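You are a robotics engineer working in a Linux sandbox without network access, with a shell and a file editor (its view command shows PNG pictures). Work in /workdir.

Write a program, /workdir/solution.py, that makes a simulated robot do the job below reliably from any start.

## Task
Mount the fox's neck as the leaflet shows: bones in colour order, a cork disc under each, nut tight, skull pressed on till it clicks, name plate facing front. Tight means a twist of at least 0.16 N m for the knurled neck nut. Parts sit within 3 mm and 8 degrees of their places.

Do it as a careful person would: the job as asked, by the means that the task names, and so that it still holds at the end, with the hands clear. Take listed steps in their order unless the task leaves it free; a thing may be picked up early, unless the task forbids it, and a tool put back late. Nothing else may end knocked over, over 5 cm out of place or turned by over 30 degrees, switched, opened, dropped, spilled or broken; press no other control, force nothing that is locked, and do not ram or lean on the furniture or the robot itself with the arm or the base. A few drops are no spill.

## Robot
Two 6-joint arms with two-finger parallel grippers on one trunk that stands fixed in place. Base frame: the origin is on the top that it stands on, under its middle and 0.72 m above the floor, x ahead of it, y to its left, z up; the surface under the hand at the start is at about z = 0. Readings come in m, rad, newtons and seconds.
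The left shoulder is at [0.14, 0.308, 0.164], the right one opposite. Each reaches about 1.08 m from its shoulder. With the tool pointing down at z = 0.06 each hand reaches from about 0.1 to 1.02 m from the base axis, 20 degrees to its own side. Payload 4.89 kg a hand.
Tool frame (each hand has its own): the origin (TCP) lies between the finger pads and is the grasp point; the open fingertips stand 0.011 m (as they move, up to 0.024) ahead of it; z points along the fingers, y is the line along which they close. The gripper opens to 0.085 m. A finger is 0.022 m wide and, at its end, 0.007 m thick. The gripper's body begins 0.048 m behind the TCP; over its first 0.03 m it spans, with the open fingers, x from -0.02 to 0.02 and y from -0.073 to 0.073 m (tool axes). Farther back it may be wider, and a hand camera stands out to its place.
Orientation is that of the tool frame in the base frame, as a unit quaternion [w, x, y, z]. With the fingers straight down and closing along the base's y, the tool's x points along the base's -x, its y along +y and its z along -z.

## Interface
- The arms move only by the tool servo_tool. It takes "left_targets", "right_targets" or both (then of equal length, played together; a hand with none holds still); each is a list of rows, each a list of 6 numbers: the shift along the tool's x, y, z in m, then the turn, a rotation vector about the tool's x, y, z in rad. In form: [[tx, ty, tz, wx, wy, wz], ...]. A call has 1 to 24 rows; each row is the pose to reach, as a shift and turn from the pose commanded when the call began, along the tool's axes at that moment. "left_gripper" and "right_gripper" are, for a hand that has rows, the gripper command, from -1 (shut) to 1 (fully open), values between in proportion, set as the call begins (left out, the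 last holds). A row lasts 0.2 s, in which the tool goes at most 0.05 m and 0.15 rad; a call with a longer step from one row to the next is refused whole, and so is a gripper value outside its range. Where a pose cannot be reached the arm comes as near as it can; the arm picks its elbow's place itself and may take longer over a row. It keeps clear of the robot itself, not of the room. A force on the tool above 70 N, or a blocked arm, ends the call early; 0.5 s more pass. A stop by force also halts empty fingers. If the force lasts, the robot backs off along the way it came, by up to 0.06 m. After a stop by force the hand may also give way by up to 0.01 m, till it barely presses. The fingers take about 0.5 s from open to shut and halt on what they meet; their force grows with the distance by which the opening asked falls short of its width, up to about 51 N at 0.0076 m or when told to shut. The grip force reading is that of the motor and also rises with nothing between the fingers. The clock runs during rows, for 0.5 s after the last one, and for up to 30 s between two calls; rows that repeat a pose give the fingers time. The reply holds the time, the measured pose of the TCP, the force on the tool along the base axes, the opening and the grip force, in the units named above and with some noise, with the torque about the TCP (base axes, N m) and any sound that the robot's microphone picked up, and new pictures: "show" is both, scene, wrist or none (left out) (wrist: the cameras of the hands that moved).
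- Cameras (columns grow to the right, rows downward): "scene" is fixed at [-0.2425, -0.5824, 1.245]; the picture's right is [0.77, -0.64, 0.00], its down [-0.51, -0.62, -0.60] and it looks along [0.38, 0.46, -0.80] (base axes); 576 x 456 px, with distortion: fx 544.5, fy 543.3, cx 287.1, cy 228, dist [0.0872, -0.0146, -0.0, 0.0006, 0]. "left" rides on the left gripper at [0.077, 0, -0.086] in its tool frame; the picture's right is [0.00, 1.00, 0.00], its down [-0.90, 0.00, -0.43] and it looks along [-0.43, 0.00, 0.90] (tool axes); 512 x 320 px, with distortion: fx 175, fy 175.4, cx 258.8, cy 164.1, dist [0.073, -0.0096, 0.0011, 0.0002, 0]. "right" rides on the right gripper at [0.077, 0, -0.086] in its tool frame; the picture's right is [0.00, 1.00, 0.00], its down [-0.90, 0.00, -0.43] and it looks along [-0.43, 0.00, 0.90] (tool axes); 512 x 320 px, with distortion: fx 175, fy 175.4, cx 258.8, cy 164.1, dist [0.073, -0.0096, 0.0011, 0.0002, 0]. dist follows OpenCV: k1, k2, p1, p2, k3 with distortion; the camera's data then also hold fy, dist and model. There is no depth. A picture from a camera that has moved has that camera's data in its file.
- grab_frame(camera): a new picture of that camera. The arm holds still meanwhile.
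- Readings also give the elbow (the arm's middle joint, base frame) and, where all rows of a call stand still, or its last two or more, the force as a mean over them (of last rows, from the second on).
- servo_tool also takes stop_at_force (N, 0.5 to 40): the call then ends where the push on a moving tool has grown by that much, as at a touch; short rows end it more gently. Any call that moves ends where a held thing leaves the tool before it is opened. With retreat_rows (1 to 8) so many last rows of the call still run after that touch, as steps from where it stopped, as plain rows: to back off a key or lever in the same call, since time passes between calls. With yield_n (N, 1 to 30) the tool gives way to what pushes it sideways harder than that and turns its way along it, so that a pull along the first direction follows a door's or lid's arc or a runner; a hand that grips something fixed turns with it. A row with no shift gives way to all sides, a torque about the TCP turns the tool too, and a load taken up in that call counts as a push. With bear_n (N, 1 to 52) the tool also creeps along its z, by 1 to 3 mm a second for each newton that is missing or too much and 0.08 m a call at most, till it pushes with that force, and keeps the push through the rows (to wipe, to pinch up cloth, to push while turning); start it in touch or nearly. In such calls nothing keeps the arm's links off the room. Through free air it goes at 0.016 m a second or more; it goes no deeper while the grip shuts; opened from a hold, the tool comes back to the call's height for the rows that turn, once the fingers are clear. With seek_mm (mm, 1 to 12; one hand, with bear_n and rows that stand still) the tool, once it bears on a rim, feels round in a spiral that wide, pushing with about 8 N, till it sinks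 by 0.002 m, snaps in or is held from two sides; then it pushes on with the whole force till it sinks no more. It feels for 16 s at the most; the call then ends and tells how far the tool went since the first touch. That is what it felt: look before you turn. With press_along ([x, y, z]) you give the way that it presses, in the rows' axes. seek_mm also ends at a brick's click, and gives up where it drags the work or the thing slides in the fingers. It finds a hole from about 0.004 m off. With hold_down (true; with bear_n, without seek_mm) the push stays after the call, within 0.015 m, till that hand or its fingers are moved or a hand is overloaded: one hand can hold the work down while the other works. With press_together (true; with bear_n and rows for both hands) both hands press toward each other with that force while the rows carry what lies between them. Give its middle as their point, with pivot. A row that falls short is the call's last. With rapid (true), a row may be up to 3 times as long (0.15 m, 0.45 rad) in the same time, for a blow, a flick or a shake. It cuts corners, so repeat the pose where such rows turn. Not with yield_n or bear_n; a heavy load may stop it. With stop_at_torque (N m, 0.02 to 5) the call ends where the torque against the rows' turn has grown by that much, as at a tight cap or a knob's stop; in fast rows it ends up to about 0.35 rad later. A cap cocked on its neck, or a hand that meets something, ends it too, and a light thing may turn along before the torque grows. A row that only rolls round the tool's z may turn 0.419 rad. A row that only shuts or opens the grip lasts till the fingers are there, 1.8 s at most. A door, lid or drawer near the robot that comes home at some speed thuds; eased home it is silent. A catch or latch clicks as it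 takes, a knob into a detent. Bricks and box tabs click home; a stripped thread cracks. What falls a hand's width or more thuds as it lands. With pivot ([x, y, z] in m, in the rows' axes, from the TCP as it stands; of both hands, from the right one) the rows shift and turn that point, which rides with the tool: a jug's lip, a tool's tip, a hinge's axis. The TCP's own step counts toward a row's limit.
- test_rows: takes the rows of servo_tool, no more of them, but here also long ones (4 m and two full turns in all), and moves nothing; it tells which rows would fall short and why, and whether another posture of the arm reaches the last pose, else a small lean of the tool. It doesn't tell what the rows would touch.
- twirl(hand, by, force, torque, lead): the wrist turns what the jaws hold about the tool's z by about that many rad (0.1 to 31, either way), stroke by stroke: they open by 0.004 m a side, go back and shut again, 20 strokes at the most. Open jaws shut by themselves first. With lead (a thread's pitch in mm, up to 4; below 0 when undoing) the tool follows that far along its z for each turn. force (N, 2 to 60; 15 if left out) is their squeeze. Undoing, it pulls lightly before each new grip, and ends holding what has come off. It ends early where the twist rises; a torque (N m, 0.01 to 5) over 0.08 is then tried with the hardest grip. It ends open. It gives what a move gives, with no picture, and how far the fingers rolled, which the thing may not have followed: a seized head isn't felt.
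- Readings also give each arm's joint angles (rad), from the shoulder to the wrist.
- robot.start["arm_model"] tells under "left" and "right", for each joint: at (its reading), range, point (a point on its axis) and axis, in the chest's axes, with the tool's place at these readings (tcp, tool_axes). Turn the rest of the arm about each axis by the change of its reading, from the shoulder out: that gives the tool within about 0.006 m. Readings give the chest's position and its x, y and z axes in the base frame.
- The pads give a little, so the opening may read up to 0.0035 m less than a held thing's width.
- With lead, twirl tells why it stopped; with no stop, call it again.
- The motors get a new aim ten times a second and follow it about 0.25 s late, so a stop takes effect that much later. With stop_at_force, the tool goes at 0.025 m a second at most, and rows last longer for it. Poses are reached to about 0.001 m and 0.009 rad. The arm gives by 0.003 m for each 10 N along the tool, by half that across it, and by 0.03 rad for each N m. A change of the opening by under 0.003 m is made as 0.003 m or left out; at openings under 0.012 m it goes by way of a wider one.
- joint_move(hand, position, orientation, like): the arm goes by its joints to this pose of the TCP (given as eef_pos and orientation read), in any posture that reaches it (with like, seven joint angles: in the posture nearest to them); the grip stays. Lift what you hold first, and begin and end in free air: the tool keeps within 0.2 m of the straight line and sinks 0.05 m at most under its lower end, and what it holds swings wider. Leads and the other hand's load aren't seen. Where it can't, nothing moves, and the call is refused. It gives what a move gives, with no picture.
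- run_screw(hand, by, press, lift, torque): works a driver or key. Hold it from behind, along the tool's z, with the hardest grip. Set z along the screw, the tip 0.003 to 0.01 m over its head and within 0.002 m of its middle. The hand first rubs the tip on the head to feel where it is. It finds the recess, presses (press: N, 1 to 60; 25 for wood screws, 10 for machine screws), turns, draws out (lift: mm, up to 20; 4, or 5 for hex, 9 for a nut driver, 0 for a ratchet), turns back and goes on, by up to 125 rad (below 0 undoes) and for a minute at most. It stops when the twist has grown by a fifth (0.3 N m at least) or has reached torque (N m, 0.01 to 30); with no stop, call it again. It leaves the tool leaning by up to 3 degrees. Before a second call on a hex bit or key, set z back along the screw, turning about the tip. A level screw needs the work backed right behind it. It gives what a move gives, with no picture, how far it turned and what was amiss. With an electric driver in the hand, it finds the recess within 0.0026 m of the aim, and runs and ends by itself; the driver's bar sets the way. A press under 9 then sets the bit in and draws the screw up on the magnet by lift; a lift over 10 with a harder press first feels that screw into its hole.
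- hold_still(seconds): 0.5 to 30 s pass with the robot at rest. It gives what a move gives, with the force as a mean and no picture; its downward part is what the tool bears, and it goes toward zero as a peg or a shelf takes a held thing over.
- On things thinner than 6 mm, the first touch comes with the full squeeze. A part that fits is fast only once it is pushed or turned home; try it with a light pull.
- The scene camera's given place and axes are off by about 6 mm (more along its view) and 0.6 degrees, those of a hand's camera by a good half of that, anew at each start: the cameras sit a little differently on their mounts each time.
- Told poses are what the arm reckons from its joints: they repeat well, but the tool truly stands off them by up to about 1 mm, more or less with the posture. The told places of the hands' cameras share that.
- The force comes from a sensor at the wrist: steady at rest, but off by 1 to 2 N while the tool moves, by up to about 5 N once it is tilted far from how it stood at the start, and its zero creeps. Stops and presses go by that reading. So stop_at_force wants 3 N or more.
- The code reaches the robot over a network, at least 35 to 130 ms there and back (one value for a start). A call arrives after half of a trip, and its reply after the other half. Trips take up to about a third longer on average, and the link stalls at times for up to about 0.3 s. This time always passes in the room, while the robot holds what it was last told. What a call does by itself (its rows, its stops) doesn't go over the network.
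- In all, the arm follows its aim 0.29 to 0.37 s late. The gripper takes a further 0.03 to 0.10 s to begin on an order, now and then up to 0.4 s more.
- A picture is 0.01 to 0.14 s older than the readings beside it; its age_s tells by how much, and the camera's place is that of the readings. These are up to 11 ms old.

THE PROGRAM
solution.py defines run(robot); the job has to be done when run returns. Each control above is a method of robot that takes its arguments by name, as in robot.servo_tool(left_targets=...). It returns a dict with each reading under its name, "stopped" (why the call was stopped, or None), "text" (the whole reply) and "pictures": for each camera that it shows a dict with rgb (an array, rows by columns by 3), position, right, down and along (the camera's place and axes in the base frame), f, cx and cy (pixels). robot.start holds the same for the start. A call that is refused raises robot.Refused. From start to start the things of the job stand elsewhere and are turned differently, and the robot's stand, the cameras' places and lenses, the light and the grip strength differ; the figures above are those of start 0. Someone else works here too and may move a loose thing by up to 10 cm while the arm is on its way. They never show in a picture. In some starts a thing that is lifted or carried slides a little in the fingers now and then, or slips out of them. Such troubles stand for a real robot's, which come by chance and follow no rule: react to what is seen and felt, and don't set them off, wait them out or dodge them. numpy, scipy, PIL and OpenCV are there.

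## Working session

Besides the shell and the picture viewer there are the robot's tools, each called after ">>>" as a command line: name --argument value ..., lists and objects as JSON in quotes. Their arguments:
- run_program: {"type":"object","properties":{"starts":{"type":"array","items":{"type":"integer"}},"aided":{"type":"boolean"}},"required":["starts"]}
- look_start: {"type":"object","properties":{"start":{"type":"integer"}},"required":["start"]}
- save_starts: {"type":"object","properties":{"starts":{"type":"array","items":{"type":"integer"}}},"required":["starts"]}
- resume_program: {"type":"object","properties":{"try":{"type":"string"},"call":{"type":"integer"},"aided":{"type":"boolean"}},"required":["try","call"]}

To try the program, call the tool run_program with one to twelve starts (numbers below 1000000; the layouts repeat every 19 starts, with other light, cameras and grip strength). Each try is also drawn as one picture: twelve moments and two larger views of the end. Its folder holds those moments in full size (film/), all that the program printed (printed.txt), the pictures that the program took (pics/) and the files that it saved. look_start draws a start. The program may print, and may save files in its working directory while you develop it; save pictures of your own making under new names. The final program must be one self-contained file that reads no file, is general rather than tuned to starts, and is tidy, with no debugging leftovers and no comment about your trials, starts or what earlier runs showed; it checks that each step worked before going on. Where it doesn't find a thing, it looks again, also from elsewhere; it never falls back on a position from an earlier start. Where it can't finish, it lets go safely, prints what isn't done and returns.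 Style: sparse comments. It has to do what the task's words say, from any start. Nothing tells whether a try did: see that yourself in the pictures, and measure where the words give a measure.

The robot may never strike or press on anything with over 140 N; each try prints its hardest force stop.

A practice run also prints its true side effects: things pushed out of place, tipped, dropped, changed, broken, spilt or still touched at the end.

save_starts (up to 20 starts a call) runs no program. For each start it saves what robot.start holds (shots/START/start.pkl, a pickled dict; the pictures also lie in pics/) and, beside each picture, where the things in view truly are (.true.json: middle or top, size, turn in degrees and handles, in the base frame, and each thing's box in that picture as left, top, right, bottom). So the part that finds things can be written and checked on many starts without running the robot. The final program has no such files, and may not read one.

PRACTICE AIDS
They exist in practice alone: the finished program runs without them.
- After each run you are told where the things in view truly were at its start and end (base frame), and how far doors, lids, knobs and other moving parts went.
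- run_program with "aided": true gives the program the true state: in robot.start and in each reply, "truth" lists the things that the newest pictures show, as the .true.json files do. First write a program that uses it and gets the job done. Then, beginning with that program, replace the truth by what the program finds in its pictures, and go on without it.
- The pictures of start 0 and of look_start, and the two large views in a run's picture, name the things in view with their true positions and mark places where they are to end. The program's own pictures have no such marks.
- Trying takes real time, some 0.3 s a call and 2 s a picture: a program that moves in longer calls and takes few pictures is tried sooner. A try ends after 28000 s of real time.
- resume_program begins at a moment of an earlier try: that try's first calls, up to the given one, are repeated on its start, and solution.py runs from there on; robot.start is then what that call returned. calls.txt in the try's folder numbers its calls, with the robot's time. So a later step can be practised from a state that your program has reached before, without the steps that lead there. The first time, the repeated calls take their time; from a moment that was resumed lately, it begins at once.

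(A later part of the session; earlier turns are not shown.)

View /workdir/v/c.png

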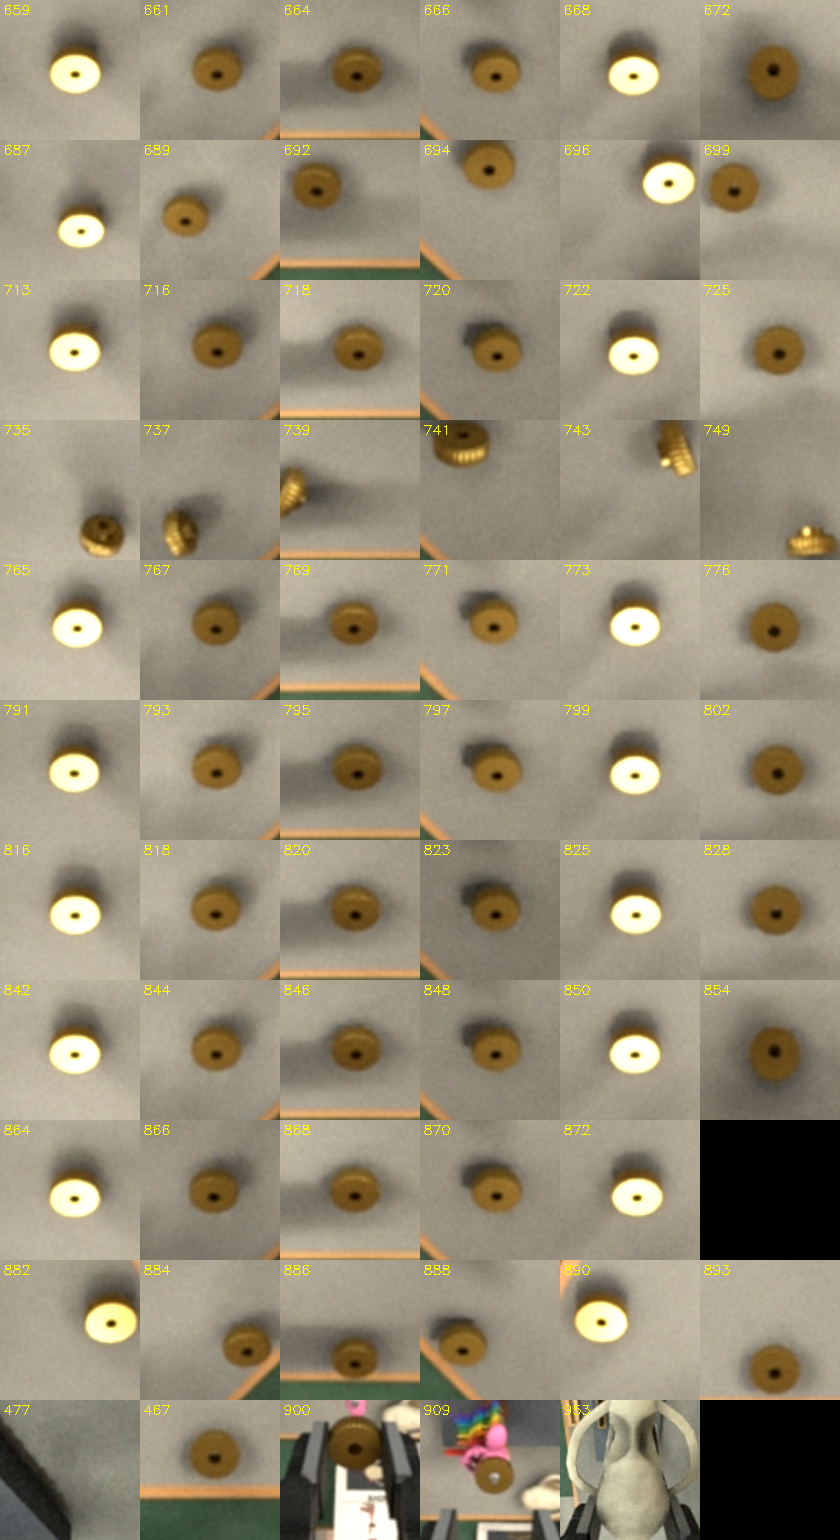

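```bash
cd /workdir && cat src/b_parts.py | head -330
```

```text
# Shapes of the things, as unions of convex solids.

def ring(radius, z, count=24):
    a = np.arange(count) * 2 * np.pi / count
    return np.c_[radius * np.cos(a), radius * np.sin(a), np.full(count, z)]


def drum(*sections):
    return np.concatenate([ring(radius, z) for radius, z in sections])


def oblong(x, y, z, centre=(0, 0)):
    return np.array([[x, y, z], [-x, y, z], [-x, -y, z], [x, -y, z]]) + [*centre, 0]


def block(x, y, z0, z1, centre=(0, 0)):
    return np.r_[oblong(x, y, z0, centre), oblong(x, y, z1, centre)]


def egg(centre, radii, turn=0.0):
    ball = drum(*[(np.cos(a), np.sin(a)) for a in np.radians(range(-90, 91, 30))])[::2]
    return (ball * radii) @ rot((0, 0, turn)).T + centre


def tubes(path, radius):
    return [np.r_[egg(a, radius), egg(b, radius)] for a, b in zip(path, path[1:])]


def mirrored(solids):
    return solids + [solid * [1, -1, 1] for solid in solids]


class Part:
    """A kind of thing. Its sizes are given in mm, from the lower end of its hole.

    grip is the point between the pads, low the height of the fingers' lowest point, and period
    the turn after which it looks the same (0 if it is round). Once dropped, it may rest with any
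    of downs pointing down; its first few solids, the core, are then pinched across one of axes.
    """

    def __init__(self, name, solids, hue, saturation, width=0, grip=(0, 0, 0), low=1.2, period=2 * np.pi, hole=0,
                 downs=(), core=1, axes=(2,)):
        self.name, self.hue, self.saturation, self.period = name, np.radians(hue), saturation, period
        self.width, self.grip, self.low, self.hole = width * MM, np.array(grip) * MM, low * MM, hole * MM
        self.set_solids([solid * MM for solid in solids])
        self.core, self.axes = np.concatenate(self.solids[:core]), axes
        self.rests = [np.eye(4)] + [self.resting(rot((0, np.arctan2(np.hypot(x, y), -z), 0)) @ rot((0, 0, -np.arctan2(y, x))))
                                    for x, y, z in downs]

    def set_solids(self, solids):
        self.solids, self.points = solids, np.concatenate(solids)
        self.height = self.points[:, 2].max()
        self.radius = norm(self.points[:, :2]).max()

    def resting(self, R):
        """Its pose when it is turned by R and rests on the ground, over the origin."""
        return pose(-np.r_[(R @ self.grip)[:2], (self.points @ R[2]).min()], R)

    def lying(self, rest):
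        """This kind of thing in a resting pose, as a kind of its own."""
        other = copy.copy(self)
        other.set_solids([put(rest, solid) for solid in self.solids])
        other.grip = put(rest, self.grip)
        if abs(rest[2, 2]) < 0.99:
            other.period, other.hole = 2 * np.pi, 0
        return other

    def likeness(self, view):
        """How much each pixel looks like this thing, up to 1."""
        hue = np.clip(2 - np.abs(wrap(view.hue - self.hue)) / (0.12 if 0.2 < self.hue < 1 else 0.2), 0, 1)
        strong = np.clip((view.saturation / self.saturation - 0.37) / 0.28, 0, 1)
        return hue * strong * np.clip((view.rgb.max(2) / view.level - 0.2) / 0.15, 0, 1)

    def evidence(self, view):
        """A function that tells how much of its colour this thing would cover at a pose."""
        gain = (np.clip(self.likeness(view), 0, 1) - 0.4) * view.free
        return lambda T: gain[view.silhouette(T, self.solids) > 0].sum()

    def contrast(self, view):
        """An image that is high on this thing and falls off evenly across its outline."""
        c = chroma(view.rgb) * np.exp(-1j * self.hue)
        return np.maximum(c.real - np.abs(c.imag), 0).astype(np.float32)

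    def colour_fit(self, rgb):
        hue = wrap(np.angle(chroma(rgb)) - self.hue) / (0.19 if 0.2 < self.hue < 1 else 0.3)
        saturation = np.log((1.001 - rgb.min() / rgb.max()) / self.saturation) / 0.38
        return 1 / (1 + hue ** 4 + saturation ** 4)


class Pale(Part):
    """Lighter than the board where it is lit, and a little warmer."""

    def likeness(self, view):
        light = np.clip(np.log(view.rgb.min(2) / view.level + 0.01) / 0.55, -0.9, 1)
        warm = np.interp(view.saturation * np.cos(view.hue - self.hue), (-0.06, 0.08, 0.2, 0.3), (-0.6, 0.8, 0.8, -0.5))
        return np.clip(light + warm, -0.5, 1.6)

    def contrast(self, view):
        return view.rgb.min(2)

    def colour_fit(self, rgb):
        return 1 / (1 + ((1 - rgb.min() / rgb.max()) / 0.3) ** 4)


class Dark(Part):
    """Black, with a label in the given colour."""

    def label(self, view):
        glaring = (view.raw[..., 0] > 0.9) & (np.abs(view.hue - 1.1) < 0.3)
        return np.maximum(super().likeness(view), glaring)

    def likeness(self, view):
        green = np.maximum(view.rgb[..., 1] - view.rgb[..., 0], 0)
        dark = np.clip((0.6 - (view.rgb.max(2) + green) / view.level) / 0.35, 0, 1 - 0.6 * view.shade)
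        return np.maximum(super().likeness(view), dark)

    def evidence(self, view):
        body, gain = super().evidence(view), (2 * self.label(view) - 1) * view.free
        return lambda T: body(T) + gain[view.label_area(T)].sum()

    def contrast(self, view):
        return -view.rgb[..., 2] - 0.5 * view.rgb[..., 0]

    def colour_fit(self, rgb):
        return float(rgb.min() > 0.7 * rgb.max() or rgb[0] > rgb[1] > rgb[2])


class Slate(Part):
    def likeness(self, view):
        return np.clip(view.saturation * np.cos(view.hue - self.hue) / self.saturation, -0.3, 1.5)

    def contrast(self, view):
        return np.clip(cv2.GaussianBlur(self.likeness(view), (0, 0), 1), 0, 1).astype(np.float32)

    def colour_fit(self, rgb):
        return 1.0


def chroma(rgb):
    """A colour as a complex number whose angle is its hue."""
    return rgb @ (np.array([2, -1, -1]) / 6 ** 0.5 + np.array([0, 1j, -1j]) / 2 ** 0.5)


def bone(colour, hue, saturation, length, width, wing=(4.3, 9.0, 3.7), sweep=0.11):
    body = drum((9.6, 0), (10.4, 1.1), (10.4, 15.9), (9.6, 17))
    spine = egg(((length + 5.5) / 2, 0, 8.5), ((length - 26.5) / 2, 2.1, 4.6))
    side = [egg((-1.2, width / 2 - 0.3 - wing[1], 8.5), wing, sweep), egg((12.7, 8.35, 8.5), (3.5, 2.6, 6.5))]
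    side += tubes([(4, 8, 8.5), (12, 8.3, 8.5), (17.3, 5.2, 8.5), (20.1, 0, 8.5)], 2.2)
    return Part(colour + ' bone', [body, spine] + mirrored(side), hue, saturation, width, (-2, 0, 8.5), hole=7.8,
                downs=[(-0.87, 0.5, 0)], core=None, axes=(0, 1))


def skull_solids():
    cuts = [ring(1, 0, 16)[:, [2, 0, 1]] * (0, y, z) + (x, 0, middle) for x, y, middle, z
            in [(22, 18.5, 30, 15.5), (43, 13.5, 30.5, 13), (62, 10.8, 26, 9.5), (103, 7, 22, 5.3), (111.5, 5, 20, 3)]]
    arch = [(12.8, 21.7, 22.3), (24.3, 34.2, 23.8), (38.6, 34.4, 23.2), (54.3, 27.6, 23.1), (65.2, 12.5, 22.8)]
    jaw = [(13, 16.5, 17), (23, 14.5, 9), (68, 7, 9.5), (101, 3, 13)]
    return ([egg((10.6, 0, 28.9), (26.6, 21.6, 16.6)), drum((6, 0), (6, 14)), np.concatenate(cuts[:3]),
             np.concatenate(cuts[2:])] + mirrored(tubes(arch, 2.5) + tubes(jaw, 3.7)))


BONES = [bone('purple', -95, 0.5, 66, 38), bone('blue', -132, 0.65, 57, 42), bone('teal', -176, 0.6, 51, 44),
         bone('green', 122, 0.46, 47, 44), bone('yellow', 51, 0.66, 45, 42), bone('orange', 23, 0.69, 43, 40),
         bone('red', 1, 0.6, 52, 36), bone('pink', -32, 0.38, 36, 56, (7.1, 11.5, 3.7), 0.16)]
COLLAR = Part('collar', [drum((20, 0), (20, 8), (12, 18))], 22, 0.44, 40, (0, 0, 5), period=0, hole=10.5,
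              downs=[(0, 0, 1), (1, 0, 0), (10, 0, 8)])
DISC = Part('cork disc', [drum((12, 0), (12, 4))], 32, 0.39, 24, (0, 0, 2), low=-3.5, period=0, hole=11, downs=[(1, 0, 0)])
NUT = Part('nut', [drum((13, 5), (13, 13)), drum((6, 0), (6, 5))], 41, 0.57, 26, (0, 0, 9), low=2.4, period=0, hole=6,
           downs=[(0, 0, 1), (1, 0, 0), (5, 0, -7)])
PLATE = Dark('name plate', [block(28, 2.5, 0, 29)], 47, 0.55, 5, (12, 0, 22), low=15.6, period=np.pi,
             downs=[(0, -1, 0)], axes=(2, 1, 0))
PLATE_TOP = Dark('name plate', [block(28, 2.5, 9, 29)], 47, 0.55, period=np.pi)
LABEL = np.array([(x, 2.5, z) for x in (-25, 25) for z in (12, 27)]) * MM
HOLDER = Part('holder', [block(35.5, 10.7, -5, 8.2, (0.8, -0.3))], 31, 0.4)
SKULL = Pale('skull', skull_solids(), 45, 0.08, 42, (1, 0, 29), low=17.6, axes=(0, 1),
             downs=[(1, 0, 9)] + [(x, side * y, z) for x, y, z in [(1, 5, -8), (1, 5, 9), (2, 9, 1)] for side in (1, -1)])
SNOUT = np.concatenate([egg((91, 0, 23.2), (0, 9, 7))] + mirrored([egg((91, 9.8, 13), (0, 3.7, 4.5))])) * MM
NAPE = egg((1, 0, 28.9), (0, 21, 16)) * MM
PLINTH = Slate('plinth', [block(60, 100, -24, 0)], -138, 0.15, period=np.pi)

BOARD_HALF = np.array([0.16, 0.45])
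BOARD_TOP = 0.009
PLINTH_HALF = np.array([0.06, 0.1])
PLINTH_HEIGHT = 0.024
# What a thing waits on: how high it holds the thing above the board, and its shape.
STANDS = {DISC: (0.009, [block(0.009, 0.009, -0.009, 0), block(0.004, 0.004, 0, 0.012)]),
          PLATE: (0.005, HOLDER.solids), SKULL: (0.003, [block(0.042, 0.02, -0.003, 0.012, (0.06, 0))])}
# On the plinth, from the middle of its top; its front is toward -x.
ROD_FOOT = np.array([0.010, -0.030, 0.0])
ROD_LENGTH = 0.209
SQUARE_LENGTH = 0.1815
THREAD_PITCH = 0.001
SOCKET_DEPTH = 0.011
SLOT_FLOOR = np.array([-0.044, 0.0, -0.009])
SLOT_FRAME = oblong(0.0075, 0.0345, 0, SLOT_FLOOR[:2])
SLOT_MOUTH = oblong(0.0029, 0.02875, 0, SLOT_FLOOR[:2])


def fingertip(width):
    """How far the fingertips stand ahead of the TCP at an opening."""
    return np.sqrt(0.0575 ** 2 - (width / 2 - 0.0056) ** 2) - 0.033


def hand_solids(width):
    end, y = fingertip(width), width / 2
    return [block(0.02, 0.04, -0.08, -0.055)] + mirrored([
        block(0.0105, 0.0035, end - 0.0375, end - 0.0005, (0, y + 0.0035)),
        np.r_[oblong(0.0075, 0.006, end - 0.006, (0, y + 0.008)), oblong(0.01, 0.008, end - 0.036, (0, y + 0.01))],
        np.r_[oblong(0.016, 0.016, end - 0.042, (0, y + 0.019)), oblong(0.018, 0.025, -0.085, (0, 0.034))]])
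```

```bash
cd /workdir && cat src/c_view.py | head -260
```

```text
# Pictures and the fitting of shapes to them.

class View:
    """One picture of a hand camera, with the tool's pose and opening at that moment."""

    def __init__(self, picture, tool, width):
        u, _, v = np.linalg.svd(np.array([picture['right'], picture['down'], picture['along']], float).T)
        self.told = pose(picture['position'], u @ v)
        self.f = np.array([picture['f'], picture.get('fy', picture['f'])])
        self.c = np.array([picture['cx'], picture['cy']])
        self.dist = np.array(picture.get('dist', np.zeros(5)), float)
        self.raw = np.asarray(picture['rgb'], np.float32) / 255
        self.tool, self.width = tool, width
        self.correct(np.eye(4), np.full(3, 0.4))

    def correct(self, mount, board_colour, scene=None):
        """Applies the camera's offset on its mount, and takes the board's colour for grey."""
        self.T = self.told @ mount
        self.free = 1 - cv2.dilate(self.silhouette(self.tool, hand_solids(self.width)), np.ones((5, 5), np.uint8))
        self.level = float(np.mean(board_colour))
        self.rgb = (self.raw * self.level / board_colour).astype(np.float32)
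        self.shade = 0
        if scene and scene.plinth is not None:
            self.rgb /= self.local_tint(scene)
            self.shade = self.plinth_shade(scene.plinth)
        self.warmth = self.rgb[..., 0] - self.rgb[..., 2]
        soft = cv2.GaussianBlur(self.rgb, (0, 0), 0.6)
        self.hue = np.angle(chroma(soft))
        self.saturation = 1 - (soft.min(2) + 0.01) / (soft.max(2) + 0.01)
        return self

    def local_tint(self, scene):
        """The light's colour across the picture, from the bare parts of the board."""
        uv = np.indices(self.free.shape)[::-1, 2::4, 2::4].transpose(1, 2, 0)
        bare = (self.free[2::4, 2::4] * covers(scene.board, BOARD_HALF - 0.012, self.at_height(uv, BOARD_TOP))
                * ~covers(scene.plinth, PLINTH_HALF + 0.02, self.at_height(uv, scene.plinth[2, 3])))
        shade = np.log(cv2.resize(self.rgb, bare.shape[::-1], interpolation=cv2.INTER_AREA) + 0.01)
        shade -= shade.mean(2, keepdims=True)
        tint, blur = 0, 0.04 * self.f[0] / self.T[2, 3] / 4
        for tolerance in (0.25, 0.12):
            weight = bare / (1 + (norm(shade - tint) / tolerance) ** 4)
            tint = cv2.GaussianBlur(shade * weight[..., None], (0, 0), blur)
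            tint /= cv2.GaussianBlur(weight, (0, 0), blur)[..., None] + 0.03
        return np.exp(cv2.resize(tint, self.free.shape[::-1]))

    def plinth_shade(self, plinth):
        """Where the plinth's sides and its slot are dark."""
        sides = self.silhouette(plinth, PLINTH.solids) > self.silhouette(plinth, [oblong(*PLINTH_HALF, 0)])
        return cv2.dilate(sides | self.silhouette(plinth, [SLOT_MOUTH]), np.ones((3, 3), np.uint8))

    def label_area(self, plate):
        facing = put(inv(plate), self.T[:3, 3])[1] > 0.02
        return self.silhouette(plate, [LABEL] if facing else []) & self.free > 0

    def project(self, points):
        q = put(inv(self.T), points)
        depth = np.maximum(q[..., 2], 1e-3)
        x, y = q[..., 0] / depth, q[..., 1] / depth
        k1, k2, p1, p2, k3 = self.dist
        r2 = np.minimum(x * x + y * y, 4.0)
        g = 1 + r2 * (k1 + r2 * (k2 + r2 * k3))
        return np.stack([x * g + 2 * p1 * x * y + p2 * (r2 + 2 * x * x),
                         y * g + p1 * (r2 + 2 * y * y) + 2 * p2 * x * y], -1) * self.f + self.c

    def shows(self, uv, margin=4):
        """Which pixels lie in the picture and are not hidden by the hand."""
        h, w = self.raw.shape[:2]
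        ok = ((uv >= margin) & (uv <= np.array([w - 1, h - 1]) - margin)).all(-1)
        u, v = np.round(uv[ok]).astype(int).T
        ok[ok] = self.free[v, u] > 0
        return ok

    def at_height(self, uv, z):
        """The points at a height that pixels show."""
        ray = np.insert((uv - self.c) / self.f, 2, 1, -1)
        for _ in range(6):
            ray[..., :2] += (uv - self.project(put(self.T, ray))) / self.f / (0.85 + 0.15 * norm(ray)[..., None] ** 2)
        way = ray @ self.T[:3, :3].T
        return self.T[:3, 3] + way * (z - self.T[2, 3]) / np.minimum(way[..., 2:], -0.01)

    def silhouette(self, T, solids, corner=(0, 0), shape=None):
        mask = np.zeros(shape or self.raw.shape[:2], np.uint8)
        for solid in solids:
            uv = self.project(put(T, solid)) - corner
            cv2.fillConvexPoly(mask, np.round(uv[hull(uv)] * 16).astype(np.int32), 1, shift=4)
        return mask


def sample(image, uv, how=cv2.INTER_LINEAR):
    uv = np.asarray(uv, np.float32)
    return cv2.remap(image.astype(np.float32, copy=False), uv[..., 0], uv[..., 1], how, borderMode=cv2.BORDER_CONSTANT)


def hull(uv):
    return cv2.convexHull(np.asarray(uv, np.float32), returnPoints=False).ravel()


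def within(polygon, uv, margin=0.0):
    """Which points lie in a convex polygon (in the order that hull gives), grown by margin."""
    d = np.roll(polygon, -1, 0) - polygon
    n = np.c_[d[:, 1], -d[:, 0]] / np.maximum(norm(d), 1e-9)[:, None]
    return (uv @ n.T - (polygon * n).sum(1) < margin).all(1)


def outline(view, T, solids):
    """Points along the outline of a union of convex solids, and its direction at each."""
    pixels = [view.project(put(T, solid)) for solid in solids]
    orders = [hull(uv) for uv in pixels]
    points, ways = [], []
    for i, (solid, uv, order) in enumerate(zip(solids, pixels, orders)):
        lengths = norm(uv[np.roll(order, -1)] - uv[order])
        ends = np.r_[0, np.cumsum(lengths)]
        s = np.arange(0.75, min(ends[-1], 3000), 1.5)
        k = np.searchsorted(ends, s, 'right') - 1
        way = (solid[np.roll(order, -1)] - solid[order])[k]
        point = solid[order][k] + way * ((s - ends[k]) / lengths[k])[:, None]
        at = view.project(put(T, point))
        keep = view.shows(at)
        for j in set(range(len(solids))) - {i}:
            keep &= ~within(pixels[j][orders[j]], at, 1.0)
        points.append(point[keep])
        ways.append(way[keep])
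    return np.concatenate(points), np.concatenate(ways)


def edge_set(view, image, lines, placed, x, weight=1.0):
    """Input for fit: lines on a thing whose pose under the parameters x is placed(x)."""
    points, ways = lines
    uv = view.project(put(placed(x), points))
    d = view.project(put(placed(x), points + 0.01 * ways)) - uv
    normal = np.c_[d[:, 1], -d[:, 0]] / np.maximum(norm(d), 1e-9)[:, None]
    return image, uv, normal, weight, lambda y: view.project(put(placed(y), points))


def seek_edges(image, uv, normal, reach):
    """Along each normal, the offset at which the image falls most steeply, and by how much."""
    s = np.arange(-reach - 1.5, reach + 1.6, 0.5)
    profile = sample(image, uv[:, None] + normal[:, None] * s[:, None], cv2.INTER_CUBIC)
    fall, s = profile[:, :-3] - profile[:, 3:], s[:-3] + 0.75
    k = 1 + np.argmax((fall * np.exp(-0.5 * (s / reach) ** 2))[:, 1:-1], 1)
    a, b, c = (fall[np.arange(len(k)), k + i] for i in (-1, 0, 1))
    offset = s[k] + 0.5 * np.clip(0.5 * (c - a) / np.maximum(2 * b - a - c, 1e-6), -1, 1)
    return offset, np.maximum(b, 0)


def fit(edges, spread, reaches, start=None):
    """Robust fit of parameters to image edges.

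    edges(x) lists the edge sets; spread is each parameter's prior deviation from zero.
    Returns the parameters and the share of the points that lie on an edge.
    """
    spread = np.array(spread, float)
    x = np.zeros(len(spread)) if start is None else np.array(start, float)
    free = np.flatnonzero(spread)
    share = 0.0
    for reach in reaches:
        J, r, w, clear = [], [], [], []
        for image, uv, normal, weight, project in edges(x):
            if len(uv) < 3:
                continue
            offset, strength = seek_edges(image, uv, normal, reach)
            steps = [project(x + 1e-3 * spread * (np.arange(len(x)) == i)) - uv for i in free]
            J.append(np.array([(step * normal).sum(1) / 1e-3 for step in steps]).T)
            r.append(offset)
            w.append(np.full(len(uv), weight))
            clear.append(np.minimum(strength / max(np.percentile(strength, 70), 0.02), 1) ** 2)
        if not r:
            return x, 0.0
        J, r, w, clear = map(np.concatenate, (J, r, w, clear))
        d = np.zeros(len(free))
        for scale in (reach, reach / 2, reach / 3, reach / 4):
            k = w * clear / (1 + ((r - J @ d) / max(scale, 0.4)) ** 2) ** 2
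            d = np.linalg.solve((J.T * k) @ J + np.eye(len(free)), (J.T * k) @ r - x[free] / spread[free])
        x[free] += d * spread[free]
        share = np.average((np.abs(r - J @ d) < 0.8) & (clear > 0.1 * clear.max()), weights=w)
    return x, share
```

```bash
cd /workdir && cat src/g_scene.py | head -330
```

```text
# What is where.

SURE = 0.55
TRUNK = [(np.eye(4), [block(0.09, 0.05, 0, 0.14, (-0.02, 0))]),
         (pose((0, 0, 0.11), rot((0, -0.23, 0))), [block(0.035, 0.035, 0, 1.0)])]
SEARCHED = BOARD_HALF + 0.1
UNSEEN_THINGS = [block(0.2, 0.6, 0, 0.24, (0.56, 0)), block(0.3, 0.09, 0, 0.24, (0.45, 0))]
# The leaflet leans back from the board's far edge.
LEAFLET = pose((BOARD_HALF[0] + 0.01, 0, -BOARD_TOP), rot((0, 0.62, 0))), block(0.05, 0.6, 0, 0.335, (0.05, 0))
STEPS = [COLLAR, PLATE] + [part for neck_bone in BONES for part in (DISC, neck_bone)] + [NUT, SKULL]


class Thing:
    """A part at a pose. sure is how well it was seen; at 0 it has to be examined from all sides.

    examined counts the times that this has shown it at its present place.
    """

    def __init__(self, part, T, sure=1.0):
        self.part, self.T, self.sure, self.examined = part, T, sure, 0

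    @property
    def middle(self):
        return put(self.T, self.part.core.mean(0))

    @property
    def upright(self):
        return lean_of(self.T) < (0.8 if self.part is SKULL else 0.05)


class Scene:
    def __init__(self):
        self.board = self.plinth = None
        self.loose, self.stands, self.mounted, self.misses, self.balks = [], [], [], [], []

    def seat(self, part):
        """Where the next part belongs, in the plinth's frame."""
        if part is PLATE:
            return flat(*SLOT_FLOOR, np.pi / 2)
        if part is SKULL:
            return flat(*ROD_FOOT[:2], ROD_LENGTH - SOCKET_DEPTH, np.pi / 2)
        return flat(*ROD_FOOT[:2], sum(t.part.height for t in self.mounted if t.part is not PLATE), -np.pi / 2)

    def mount(self, part):
        self.mounted.append(Thing(part, self.seat(part)))

    def from_rod(self, T):
        return norm((T[:3, 3] - put(self.plinth, ROD_FOOT))[:2])

    def note_slip(self, part, T):
        """Notes where to look first for a part that slipped; it may have fallen into its place."""
        seat = self.plinth @ self.seat(part)
        if norm((T - seat)[:2, 3]) > 0.015:
            self.loose.append(Thing(part, moved(T, UP * (self.floor(T[:3, 3]) - put(T, part.points)[:, 2].min())), 0))
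        elif part is SKULL:
            self.loose.append(Thing(part, seat @ pose(R=rot((0, 0.15, 0))), 0))
        else:
            self.mount(part)

    def shapes(self, without=()):
        """The things that stand on the board and the plinth, other than the stands."""
        shapes = [(t.T, t.part.solids) for t in self.loose if t not in without]
        shapes += [(self.plinth @ t.T, t.part.solids) for t in self.mounted]
        return shapes + [(self.plinth, [block(0.0035, 0.0035, 0, ROD_LENGTH, ROD_FOOT[:2])])]

    def fixtures(self):
        return TRUNK + [(self.board @ LEAFLET[0], [LEAFLET[1]])]

    def obstacles(self, without=()):
        if self.plinth is None:
            return Boxes(TRUNK + [(np.eye(4), UNSEEN_THINGS)])
        # The plinth and the board are taken a little low, so that the fingers may work on their tops.
        bases = [(moved(self.plinth, -UP * 0.003), PLINTH.solids)]
        if any(t and not self.floor(t.middle) for t in without):
            bases.append((self.board, [block(*BOARD_HALF, -BOARD_TOP, -0.002)]))
        overlooked = [(t.T, t.part.solids) for t in self.misses if self.missing(t.part)]
        return Boxes(self.fixtures() + bases + [(t.T, STANDS[t.part][1]) for t in self.stands]
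                     + self.shapes(without) + overlooked)

    def way_out(self, thing):
        """The level shift that gets a thing clear of its neighbours soonest, and keeps it within easy reach."""
        boxes, points = self.obstacles([thing]), np.insert(put(thing.T, thing.part.points), 3, 0, 1)

        def merit(way):
            room = [min(boxes.distance(carried(pose(share * way), points)), 0.015) for share in (0.1, 0.2, 0.35, 0.6, 1)]
            outside = np.abs(put(inv(self.board), thing.middle + way)[:2]) - BOARD_HALF + 0.02
            return np.mean(room) - 0.1 * max(outside.max(), 0)

        return max(ring(0.04, 0), key=merit)

    def stand_under(self, part, T):
        reach = 0.04 if part is SKULL else 0.008
        return next((t for t in self.stands if t.part is part and lean_of(T) < 0.2
                     and norm((t.T - T)[:2, 3]) < reach and abs(t.T[2, 3] - T[2, 3]) < 0.003), None)

    def floor(self, points):
        return np.select([covers(self.plinth, PLINTH_HALF, points), covers(self.board, BOARD_HALF, points)],
                         [BOARD_TOP + PLINTH_HEIGHT, BOARD_TOP])

    def of_kind(self, part):
        return [t for t in self.loose if t.part is part]

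    def missing(self, part):
        return STEPS.count(part) - sum(t.part is part for t in self.loose + self.mounted)

    def taken(self, part, T):
        """Whether another thing is known to be where a part was sighted."""
        return (Boxes(self.shapes()[:-1] + self.fixtures()).reach(Thing(part, T).middle) < 0.001
                or any(norm((t.T - T)[:2, 3]) < 0.018 for t in self.of_kind(part)))

    def doubt(self, part, T):
        """What speaks against a sighting: the times that the part was sought there in vain."""
        return 0.12 * sum(t.part is part and norm(t.middle - Thing(part, T).middle) < 0.015 for t in self.misses)

    def balked(self, thing):
        """How often a hand has failed to get a thing away from where it lies."""
        return sum(norm(spot - thing.middle) < 0.012 for spot in self.balks)

    def add(self, part, T, sure):
        if self.missing(part) and not self.taken(part, T):
            note('found', part.name, T[:3, 3] * 1e3, 'yaw %.0f lean %.0f sure %.2f' % (np.degrees(yaw_of(T)), np.degrees(lean_of(T)), sure))  #dbg
            self.loose.append(Thing(part, T, sure))
            return True
        return False

    def find_stands(self, views):
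        """Finds the things that wait on stands, and so the stands."""
        for part in (SKULL, PLATE, DISC):
            if any(t.part is part for t in self.stands + self.loose + self.mounted):
                continue
            places = grid(self.board, BOARD_HALF, BOARD_TOP + STANDS[part][0])
            found = locate(views, PLATE_TOP if part is PLATE else part, places, 30 if part is DISC else 16)
            if part is PLATE:
                found = best_first((score + max(match(view, HOLDER, T) for view in views) - 0.15,
                                    T @ flat(0, 0, 0, np.pi * (T[:3, 0] @ self.plinth[:3, 1] < 0))) for score, T in found)
            note('stand', part.name, [round(float(f[0]), 2) for f in found[:10]])  #dbg
            for score, T in found:
                if score > SURE and self.add(part, T, score):
                    self.stands.append(Thing(part, T))

    def sightings(self, views, part, rests, region, half):
        """Poses in a region at which a part is seen to rest on something, with their scores, best first."""
        found, count = [], 3 if max(half) < 0.1 else 6 if part.period else 24
        for z in (BOARD_TOP + PLINTH_HEIGHT, BOARD_TOP, 0):
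            places = grid(region, half, z)
            allowed = np.abs(self.floor(places) - z) < MM
            for rest in rests if allowed.any() else []:
                found += [(score, T @ rest) for score, T in locate(views, part.lying(rest), places, count, allowed)]
        if part in STANDS:
            places = grid(region, half, BOARD_TOP + STANDS[part][0])
            found += [(score + 0.05, T) for score, T in locate(views, PLATE_TOP if part is PLATE else part, places, count)
                      if self.stand_under(part, T)]
        if part in BONES:
            places = grid(self.plinth @ pose(ROD_FOOT), (0.03, 0.03), self.plinth[2, 3] + SQUARE_LENGTH)
            found += [(score, T) for score, T in locate(views, part, places, 1) if self.from_rod(T) < 0.005]
        return best_first((score - self.doubt(part, T), T) for score, T in found if not self.taken(part, T))

    def recheck(self, views, reach=np.inf):
        """Measures the loose things near the cameras anew, and notes those that have changed."""
        for thing in [t for t in self.loose if not (t.part is PLATE and t.upright)]:
            fits = [slide([v], thing.part, thing.T, (5, 3, 2, 1.5)) for v in views
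                    if norm((v.T - thing.T)[:2, 3]) < reach and in_sight(v, thing.part, thing.T) > 0.85]
            if not fits:
                continue
            T, score = max(fits, key=lambda f: f[1])
            if score < 0.5: note('doubt', thing.part.name, thing.T[:3, 3] * 1e3, '%.2f' % score)  #dbg
            if score < 0.2 and not thing.examined:
                self.loose.remove(thing)
            elif score > max((0.65 if thing.upright else 0.45) * thing.sure, 0.2):
                thing.T = T
            elif thing.examined < 2:
                thing.sure = 0

    def find_missing(self, views, trusted=False):
        """Adds the missing parts that the views clearly show."""
        for part in dict.fromkeys(STEPS):
            if self.missing(part) and part is not PLATE:
                for score, T in self.sightings(views, part, part.rests[:1], self.board, SEARCHED):
                    if score > SURE + 0.05:
                        self.add(part, T, score * trusted)

    def leads(self, views, part):
        """What may be a missing part, lying any way up; the likeliest first."""
        stands = Boxes([(t.T, STANDS[t.part][1]) for t in self.stands] + [(self.plinth, [SLOT_FRAME])])
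        found = self.sightings(views, part, part.rests[:2], self.board, SEARCHED)
        found = distinct([(score - 0.15 * (stands.reach(Thing(part, T).middle) < 0.004), T)
                          for score, T in found if score > 0.25 and covers(self.board, SEARCHED, T[:3, 3])], 0.03)
        note('leads', [(round(float(s), 2), T[:3, 3] * 1e3) for s, T in found[:5]])  #dbg
        return [Thing(part, T, 0) for _, T in found]

    def likely_poses(self, views, thing):
        """Poses near a thing's last place that fit the views, with their scores."""
        part = thing.part
        guesses = [T for _, T in self.sightings(views, part, part.rests, flat(*thing.middle), (0.05, 0.05))[:8]]
        guesses += [thing.T] * bool(thing.middle[2] > 0.08)
        # Glare or other things spoil some of the views.
        clear = sorted(views, key=lambda view: -max([0] + [match(view, part, T) for T in guesses]))[:3]
        shapes = [PLATE_TOP if part is PLATE and self.stand_under(part, T) else part for T in guesses]
        fits = [slide(clear, shape, T, (5, 3, 2, 1.5))[::-1] for shape, T in zip(shapes, guesses)]
        if not any(score > 0.75 for score, _ in fits):
            bias, sunk = (0.05, 0.006) if part is SKULL else (-0.06, 0.003)
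            fits += [(score + bias, T) for T, score in askew(views if part is SKULL else clear, part, guesses)
                     if put(T, part.points)[:, 2].min() > self.floor(put(T, part.points)).min() - sunk]
        if part is PLATE:
            middle = UP * part.height / 2
            fits = [(score, T if lean_of(T) > 0.15 else moved(level_frame(T, middle), -middle)) for score, T in fits]
            fits = [(score, plate_way_round(views, T, thing.T)) for score, T in fits]
            fits = [(score + 0.3 * label_seen(views, T) + (0.15 if self.stand_under(part, T) else -0.04), T)
                    for score, T in fits]
        note('identify', part.name, [(round(float(s), 2), int(np.degrees(lean_of(T)))) for s, T in fits])  #dbg
        return best_first((score - self.doubt(part, T), T) for score, T in fits)

    def identify(self, views, thing):
        """Finds out how a thing lies, or notes that it is not there."""
        self.loose = [t for t in self.loose if t is not thing]
        for score, T in self.likely_poses(views, thing):
            if score > 0.42 and self.add(thing.part, T, score):
                found = self.loose[-1]
                found.examined = 1 + thing.examined * (norm(found.middle - thing.middle) < 0.005)
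                return
        self.misses.append(thing)
        self.find_missing(views)

    def sight_last(self, views):
        """The part that was mounted last, as the views show it near its place, or None."""
        part, seat = self.mounted[-1].part, self.plinth @ self.mounted[-1].T
        if part is PLATE: note('label at seat %.2f' % label_seen(views, seat))  #dbg
        if part is PLATE and label_seen(views, seat) > 0.2:
            return Thing(part, seat)
        if part is DISC:
            under = next(t.part for t in self.mounted[-2::-1] if t.part is not PLATE)
            colour = colour_at(views, put(seat, drum((0.0075, DISC.height), (0.0105, DISC.height))))
            note('cork %.2f %.2f' % (DISC.colour_fit(colour), under.colour_fit(colour)))  #dbg
            if DISC.colour_fit(colour) > max(under.colour_fit(colour), 0.15):
                return Thing(part, seat)
        spread = [0.001, 0.001, 0.004 if part is NUT else 0.001, 0, 0, 0.1 * bool(part.period)]
        T, score = refine(views, PLATE_TOP if part is PLATE else part, seat, spread, (6, 4, 3, 2, 1.5))
        note('sight', part.name, len(views), (T - seat)[:3, 3] * 1e3, np.degrees(rotvec((inv(seat) @ T)[:3, :3])), '%.2f' % score)  #dbg
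        if score < 0.25:
            return None
        return Thing(part, plate_way_round(views, T, seat) if part is PLATE else T, score)
```

```bash
cd /workdir && cat src/d_sight.py | head -330; cat dev3.py off.py | head -90
```

```text
# Finding things.

SEARCH_STEP = 0.002
ANY_WAY = [0.006] * 3 + [0.3] * 3
MOUNT_SPREAD = [0.004, 0.004, 0.005, 0.006, 0.006, 0.006]


def grid(frame, half, z, step=SEARCH_STEP):
    x, y = (np.arange(-h, h + step / 2, step) for h in half)
    return put(frame, np.stack(np.meshgrid(x, y, [z - frame[2, 3]], indexing='ij'), -1)[:, :, 0])


def find_board(views):
    """The board's pose, from its wooden rim."""
    step, size = 0.004, np.array([0.55, 0.75])
    points = grid(flat(0.4, 0, 0), size, BOARD_TOP, step)
    ridge = np.zeros(points.shape[:2], np.float32)
    for view in views:
        warm = sample(view.warmth * view.free, view.project(points))
        ridge = np.maximum(ridge, np.clip(cv2.morphologyEx(warm, cv2.MORPH_TOPHAT, np.ones((7, 7))) / 0.1, 0, 1))
    ridge = cv2.GaussianBlur(ridge, (0, 0), 1)
    best = (0, None)
    for yaw in np.radians(np.arange(-30, 30.1, 1)):
        corners = put(flat(0, 0, 0, yaw), oblong(*(BOARD_HALF - 0.005), 0))[:, 1::-1] / step
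        half = np.ceil(corners.max(0)).astype(int) + 1
        rim = np.zeros(2 * half[::-1] + 1, np.float32)
        cv2.polylines(rim, [np.round(corners + half).astype(np.int32)], True, 1.0)
        _, score, _, (j, i) = cv2.minMaxLoc(cv2.matchTemplate(ridge, rim / rim.sum(), cv2.TM_CCORR))
        if score > best[0]:
            best = score, flat(*points[i + half[1], j + half[0]], yaw)
    return best[1] if best[0] > 0.35 else None


def board_colour(views, board):
    points = grid(board, BOARD_HALF - 0.02, BOARD_TOP, 0.005)
    pixels = np.concatenate([sample(v.raw, v.project(points))[v.shows(v.project(points))] for v in views])
    grey = pixels.mean(1) + 1e-3
    return np.median(pixels / grey[:, None], 0) * np.median(grey)


def colour_at(views, points):
    pixels = [sample(v.rgb, v.project(points)[None])[0][v.shows(v.project(points))] for v in views]
    return np.median(np.concatenate([np.ones((1, 3)), *pixels]), 0) + 1e-4


def stencil(view, part, T, corner, shape):
    """Masks of a part's surface and of a band around it, in a window of the picture."""
    inside = view.silhouette(T, part.solids, corner, shape)
    band = cv2.dilate(inside, np.ones((7, 7), np.uint8)) - inside
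    if part.hole:
        inside &= 1 - view.silhouette(T, [ring(0.6 * part.hole, part.height * (T[2, 2] > 0), 8)], corner, shape)
    return inside, band


def in_sight(view, part, T):
    return view.shows(view.project(put(T, part.points[::3]))).mean()


def match(view, part, T):
    """How well a part at a pose explains the picture, up to about 1."""
    inside, band = (mask & view.free > 0 for mask in stencil(view, part, T, (0, 0), None))
    if not inside.any() or not band.any():
        return 0.0
    likeness = part.likeness(view)
    return part.colour_fit(np.median(view.rgb[inside], 0) + 1e-4) * (likeness[inside].mean() - likeness[band].mean())


def refine(views, part, T, spread, reaches=(3, 2, 1.5, 1.5)):
    """The pose near T at which a part's outline fits best, and how sure that sighting is."""
    images, frame = [part.contrast(view) for view in views], level_frame(T, part.grip)

    def placed(x):
        return nudged(frame, x) @ inv(frame) @ T

    def edges(x):
        return [edge_set(v, image, outline(v, placed(x), part.solids), placed, x) for v, image in zip(views, images)]

    x, share = fit(edges, spread, reaches)
    return placed(x), np.sqrt(share * np.clip(np.mean([match(view, part, placed(x)) for view in views] or 0), 0, 1))


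def slide(views, part, T, reaches=(3, 2, 1.5, 1.5)):
    """Like refine, for a part that keeps its height and lean."""
    return refine(views, part, T, [0.003, 0.003, 0, 0, 0, 0.12 if part.period or abs(T[2, 2]) < 0.99 else 0], reaches)


def best_turn(view, part, likeness, centre):
    """The flat pose near a point at which a part's silhouette covers most of its colour."""
    middle = UP * part.points[:, 2].mean()
    uv = view.project(centre + middle)
    sweep = view.project(centre + drum((part.radius, part.points[:, 2].min()), (part.radius, part.height)))
    size = int(np.abs(sweep - uv).max()) + 4
    slack = size * (3 if part.period == 0 else 5) // 10
    if size > 200:
        return 0, None
    window = cv2.getRectSubPix(np.pad(likeness, 1).astype(np.float32), (2 * (size + slack) + 1,) * 2, tuple(uv + 1))
    best = (-1, None)
    for yaw in np.arange(0, part.period or 0.1, np.pi / 15):
        inside, band = stencil(view, part, flat(*centre, yaw), uv - size, (2 * size + 1,) * 2)
        kernel = (inside / max(inside.sum(), 1) - band / max(band.sum(), 1)).astype(np.float32)
        _, score, _, spot = cv2.minMaxLoc(cv2.matchTemplate(window, kernel, cv2.TM_CCORR))
        if score > best[0]:
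            best = score, flat(*(view.at_height(uv + spot - slack, (centre + middle)[2]) - middle), yaw)
    return best


def search(view, part, places, allowed, count):
    """Flat poses on a grid of places at which the part is seen, with their scores."""
    likeness = part.likeness(view) * view.free
    core = max(np.ptp(part.solids[0], axis=0)[:2].min() / SEARCH_STEP, 8)
    plan = sample(likeness, view.project(places + UP * part.points[:, 2].mean()))
    heat = (cv2.GaussianBlur(plan, (0, 0), core / 3.5) - 0.7 * cv2.GaussianBlur(plan, (0, 0), core)) * allowed
    found = []
    for _ in range(count):
        _, top, _, (j, i) = cv2.minMaxLoc(heat)
        if top < 0.15:
            break
        cv2.circle(heat, (j, i), int(1.3 * core), 0, -1)
        score, T = best_turn(view, part, likeness, places[i, j])
        if score > 0.2 and norm(T[:3, 3] - places[i, j]) > 0.006:
            score, T = best_turn(view, part, likeness, T[:3, 3])
        if score < 0.2 or any(gap(T, other)[0] < 0.005 for _, other in found):
            continue
        T, score = slide([view], part, T)
        found.append((score * min(1, 1.5 * in_sight(view, part, T)), T))
    return found


def best_first(found):
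    return sorted(found, key=lambda f: -f[0])


def distinct(found, distance):
    """The best sighting at each spot, best first."""
    kept = []
    for score, T in best_first(found):
        if all(gap(T, U)[0] > distance for _, U in kept):
            kept.append((score, T))
    return kept


def tumble(views, part, guesses):
    """Poses near the guesses, at any lean, at which a part covers most of its colour."""
    chance, evidence = np.random.default_rng(0), [part.evidence(view) for view in views]

    def climb(T, steps):
        best = (-np.inf, T)
        for size in np.r_[0, np.geomspace(1, 0.08, steps)]:
            step = chance.normal(0, size, 6) * chance.integers(2, size=6) * np.repeat([0.004, 0.25], 3)
            U = nudged(best[1], step, part.core.mean(0))
            best = best_first([best, (sum(covered(U) for covered in evidence), U)])[0]
        return best

    return [climb(T, 300)[1] for _, T in best_first(climb(T, 50) for T in guesses)[:3]]


def rolled(views, guesses):
    """The skull's best fits when each guess is rolled about its length and turned end for end."""
    fits, middle = [], SKULL.core.mean(0)
    for T, turn, roll in itertools.product(guesses, (0, np.pi), np.radians(range(0, 360, 40))):
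        start = pose(put(T, middle), rot(UP * turn) @ T[:3, :3] @ rot((roll, 0, 0))) @ pose(-middle)
        fits.append(refine(views, SKULL, start, ANY_WAY, (12, 9, 6, 4, 2.5, 1.5))[::-1])
    return [T for _, T in best_first(fits)[:3]]


def askew(views, part, guesses):
    """Fits near the guesses at any lean, as refine gives them."""
    if part is SKULL:
        guesses, close = guesses + rolled(views, guesses[:5]), []
    else:
        close = tumble(views, part, [U for T in guesses for U in twins(T)] if part is PLATE else guesses)
    return ([refine(views, part, T, ANY_WAY, (9, 7, 5, 4, 3, 2, 1.5)) for T in guesses]
            + [refine(views, part, T, [0.0003] * 3 + [0.01] * 3, (2, 1.5)) for T in close])


def locate(views, part, places, count, allowed=True):
    """Like search, best first, and each sighting is weighed by all the views that ought to show it."""
    sightings = [search(view, part, places, allowed, count) for view in views]
    weighed = []
    for score, T in itertools.chain(*sightings):
        votes = [max([0] + [s for s, U in seen if gap(T, U)[0] < 0.012])
                 for view, seen in zip(views, sightings) if in_sight(view, part, T) > 0.9]
        weighed.append((0.6 * score + 0.4 * np.mean(votes or [0]), T))
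    return distinct(weighed, 0.018)


def slot_in_front(views, plinth):
    """The plinth's pose, turned so that the brass frame of its slot is at the front."""
    def brass(T):
        return sum(view.warmth[view.silhouette(T, [SLOT_FRAME]) > 0].sum() for view in views)

    return max(plinth, plinth @ flat(0, 0, 0, np.pi), key=brass)


def label_seen(views, T):
    """How clearly the name plate at a pose shows its label: from -1 to 1, and 0 if it faces away."""
    pixels = np.concatenate([np.full(30, 0.5)] + [PLATE.label(view)[view.label_area(T)] for view in views])
    return 2 * pixels.mean() - 1


def twins(T):
    """The poses that give the plate the same outline."""
    middle = UP * PLATE.height / 2
    return [T @ pose(middle, np.diag((x, y, x * y))) @ pose(-middle) for x in (1, -1) for y in (1, -1)]


def plate_way_round(views, T, likely):
    return max(twins(T), key=lambda U: label_seen(views, U) - 0.12 * gap(U, likely)[1])


def finger_lines():
    """The sharp edges of the fully open pads, in the tool's frame."""
    points, ways = [], []
    for side in (1, -1):
        for a, b, count in [((8, 42.6, 10.7), (-8, 42.6, 10.7), 12), ((-10.2, 42.6, 5), (-10.2, 42.6, -24), 30),
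                            ((-10.2, 43.6, -26.3), (-10.2, 46.1, -26.3), 4)]:
            a, b = np.array([a, b]) * [MM, side * MM, MM]
            points.append(np.linspace(a, b, count))
            ways.append(np.tile((a - b) * side, (count, 1)))
    return np.concatenate(points), np.concatenate(ways)


def through(view, mount, T):
    """The pose at which T would appear if the camera sat on its mount with another offset."""
    return view.T @ inv(view.told @ nudged(np.eye(4), mount)) @ T


def rough_mount(views):
    """The camera's shift on its mount, from where the open fingers appear."""
    def fall(shift):
        _, uv, normal, _, _ = edge_set(views[0], None, finger_lines(),
                                       lambda x: through(views[0], x, views[0].tool), shift)
        both = np.array([uv - 1.5 * normal, uv + 1.5 * normal])
        return sum(np.clip(np.diff(sample(grey, both), axis=0), -0.1, 0.15).sum() for grey in greys)

    greys = [view.rgb.mean(2) for view in views]
    across, along = np.arange(-6, 6.1, 1.5) * MM, np.arange(-10, 10.1, 2.5) * MM
    shift = max((np.r_[shift, 0, 0, 0] for shift in itertools.product(across, across, along)), key=fall)
    return fit(lambda x: [finger_edges(view, x) for view in views], MOUNT_SPREAD, (3, 3, 2, 2, 1.5, 1.5), shift)[0]


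def slot_edges(view, placed, x):
    return [edge_set(view, image, outline(view, placed(x), [solid]), placed, x)
            for image, solid in ((view.warmth, SLOT_FRAME), (-view.warmth, SLOT_MOUTH))]


def rod_edges(view, placed, x, lowest):
    points, ways = outline(view, placed(x), [block(0.0035, 0.0035, 0.12, SQUARE_LENGTH, ROD_FOOT[:2])])
    sides = (np.abs(ways[:, 2]) > 0.01) & (points[:, 2] > lowest)
    return edge_set(view, -view.rgb.mean(2), (points[sides], ways[sides]), placed, x, 0.5)


def finger_edges(view, x):
    return edge_set(view, -view.rgb.mean(2), finger_lines(), lambda y: through(view, y[:6], view.tool), x, 0.5)


def calibrate(far_views, close_views, mount, plinth, stack_height):
    """Fits the camera's offset to the fingers, and with it the plinth to its outline, then its slot, then its rod."""
    def edges(x, stage):
        for view in far_views + close_views:
            def placed(y, view=view):
                return through(view, y[:6], nudged(plinth, y[6:]))

            yield finger_edges(view, x)
            yield edge_set(view, PLINTH.contrast(view), outline(view, placed(x), PLINTH.solids), placed, x,
                           0.05 if stage else 0.2)
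            if stage > 0:
                yield from slot_edges(view, placed, x)
            if stage > 1 and view in close_views:
                yield rod_edges(view, placed, x, stack_height)

    x, spread = np.r_[mount, np.zeros(6)], MOUNT_SPREAD + [0.008, 0.008, 0.0005, 0, 0, 0.05]
    for stage, reaches in enumerate([(8, 6, 4, 3, 2), (3, 2, 2), (4, 3, 2, 1.5, 1.5)]):
        x, share = fit(lambda y: edges(y, stage), spread, reaches, x)
    return x[:6], nudged(plinth, x[6:]), share


def sight_slot(views, plinth):
    """The plinth's pose as these views show it at the slot."""
    def placed(x):
        return nudged(plinth, x, SLOT_FLOOR)

    x, share = fit(lambda x: [edges for view in views for edges in slot_edges(view, placed, x)],
                   [0.002, 0.002, 0, 0, 0, 0.01], (3, 2, 1.5, 1.5))
    return placed(x), share
from dev import *
def rv(run,n):
    d=pickle.load(open(f'/workdir/runs/{run}/v{n:03d}.pkl','rb')); h=d['hand']; l=d['last']
    T=pose(l[h+'_eef_pos'],Rotation.from_quat(np.roll(l[h+'_orientation'],-1)).as_matrix())
    v=View(d['pic'],T,l[h+'_gripper_width']).correct(nudged(np.eye(4),d['mount']),d['colour']); v.d=d; return v
def draw(v,part,T,half=60,sc=4,label='',gain=1.3,more=()):
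    pts=[v.project(put(U,outline(v,U,p.solids)[0])) for p,U in [(part,T),*more]]
    return zoom(v.rgb,v.project(put(T,part.points.mean(0))),half,sc,pts,label,gain)
def state(run,n=0):
    d=pickle.load(open(f'/workdir/runs/{run}/state{n:02d}.pkl','rb')); s=Scene(); s.board,s.plinth=d['board'],d['plinth']; s.d=d
    P={p.name:p for p in STEPS}
    for k in ('loose','stands','mounted'): setattr(s,k,[Thing(P[a],T) for a,T in d[k]])
    return s
def rvs(run,n,s,tint=True):
    v=rv(run,n); a=s.d['arms'][v.d['hand']=='right']
    return v.correct(nudged(np.eye(4),a['mount']),a['board_colour'],s if tint else None)
def scene_at(run,n):
    d=pickle.load(open(f'/workdir/runs/{run}/v{n:03d}.pkl','rb'))['scene']; s=Scene(); s.board,s.plinth=d['board'],d['plinth']
    P={p.name:p for p in STEPS}
    for k in ('loose','stands','mounted','misses'): setattr(s,k,[Thing(P[a],T,u) for a,T,u in d[k]])
    return s
def vs(run,n):
    v=rv(run,n); return v.correct(nudged(np.eye(4),v.d['mount']),v.d['colour'],scene_at(run,n))
from pic import *
class R0: pass
def job_at(run,n):
    d=pickle.load(open(f'/workdir/runs/{run}/v{n:03d}.pkl','rb')); st=pickle.load(open('/workdir/shots/%d/start.pkl'%(int(run.split('start')[1])%19),'rb'))
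    r=R0(); r.start=dict(st,**d['last']); J=dev.Job(r); J.scene=scene_at(run,n)
    for a in J.arms:
        x,y,yaw=(0.27,0.49,0.0) if a is J.left else (0.35,-0.36,1.2); T=pose((x,y,0.3),hand_axes(yaw,TILT)); q=a.linkage.inverse(T)
        full=np.zeros(7); full[a.linkage.real]=q
        J.reply.update({a.side+'_eef_pos':T[:3,3],a.side+'_orientation':np.roll(Rotation.from_matrix(T[:3,:3]).as_quat(),1),a.side+'_joint angles':full}); a.aim=T
    return J
def found(run,ns,part):
    J=job_at(run,ns[-1]); V=[vs(run,n) for n in ns]; s=J.scene; s.misses=[]; s.loose=[t for t in s.loose if t.part is not part]
    s.identify(V,Thing(part,flat(*spot(V)),0)); return J,s.of_kind(part)[0],V
dev.note=lambda *a:None
```

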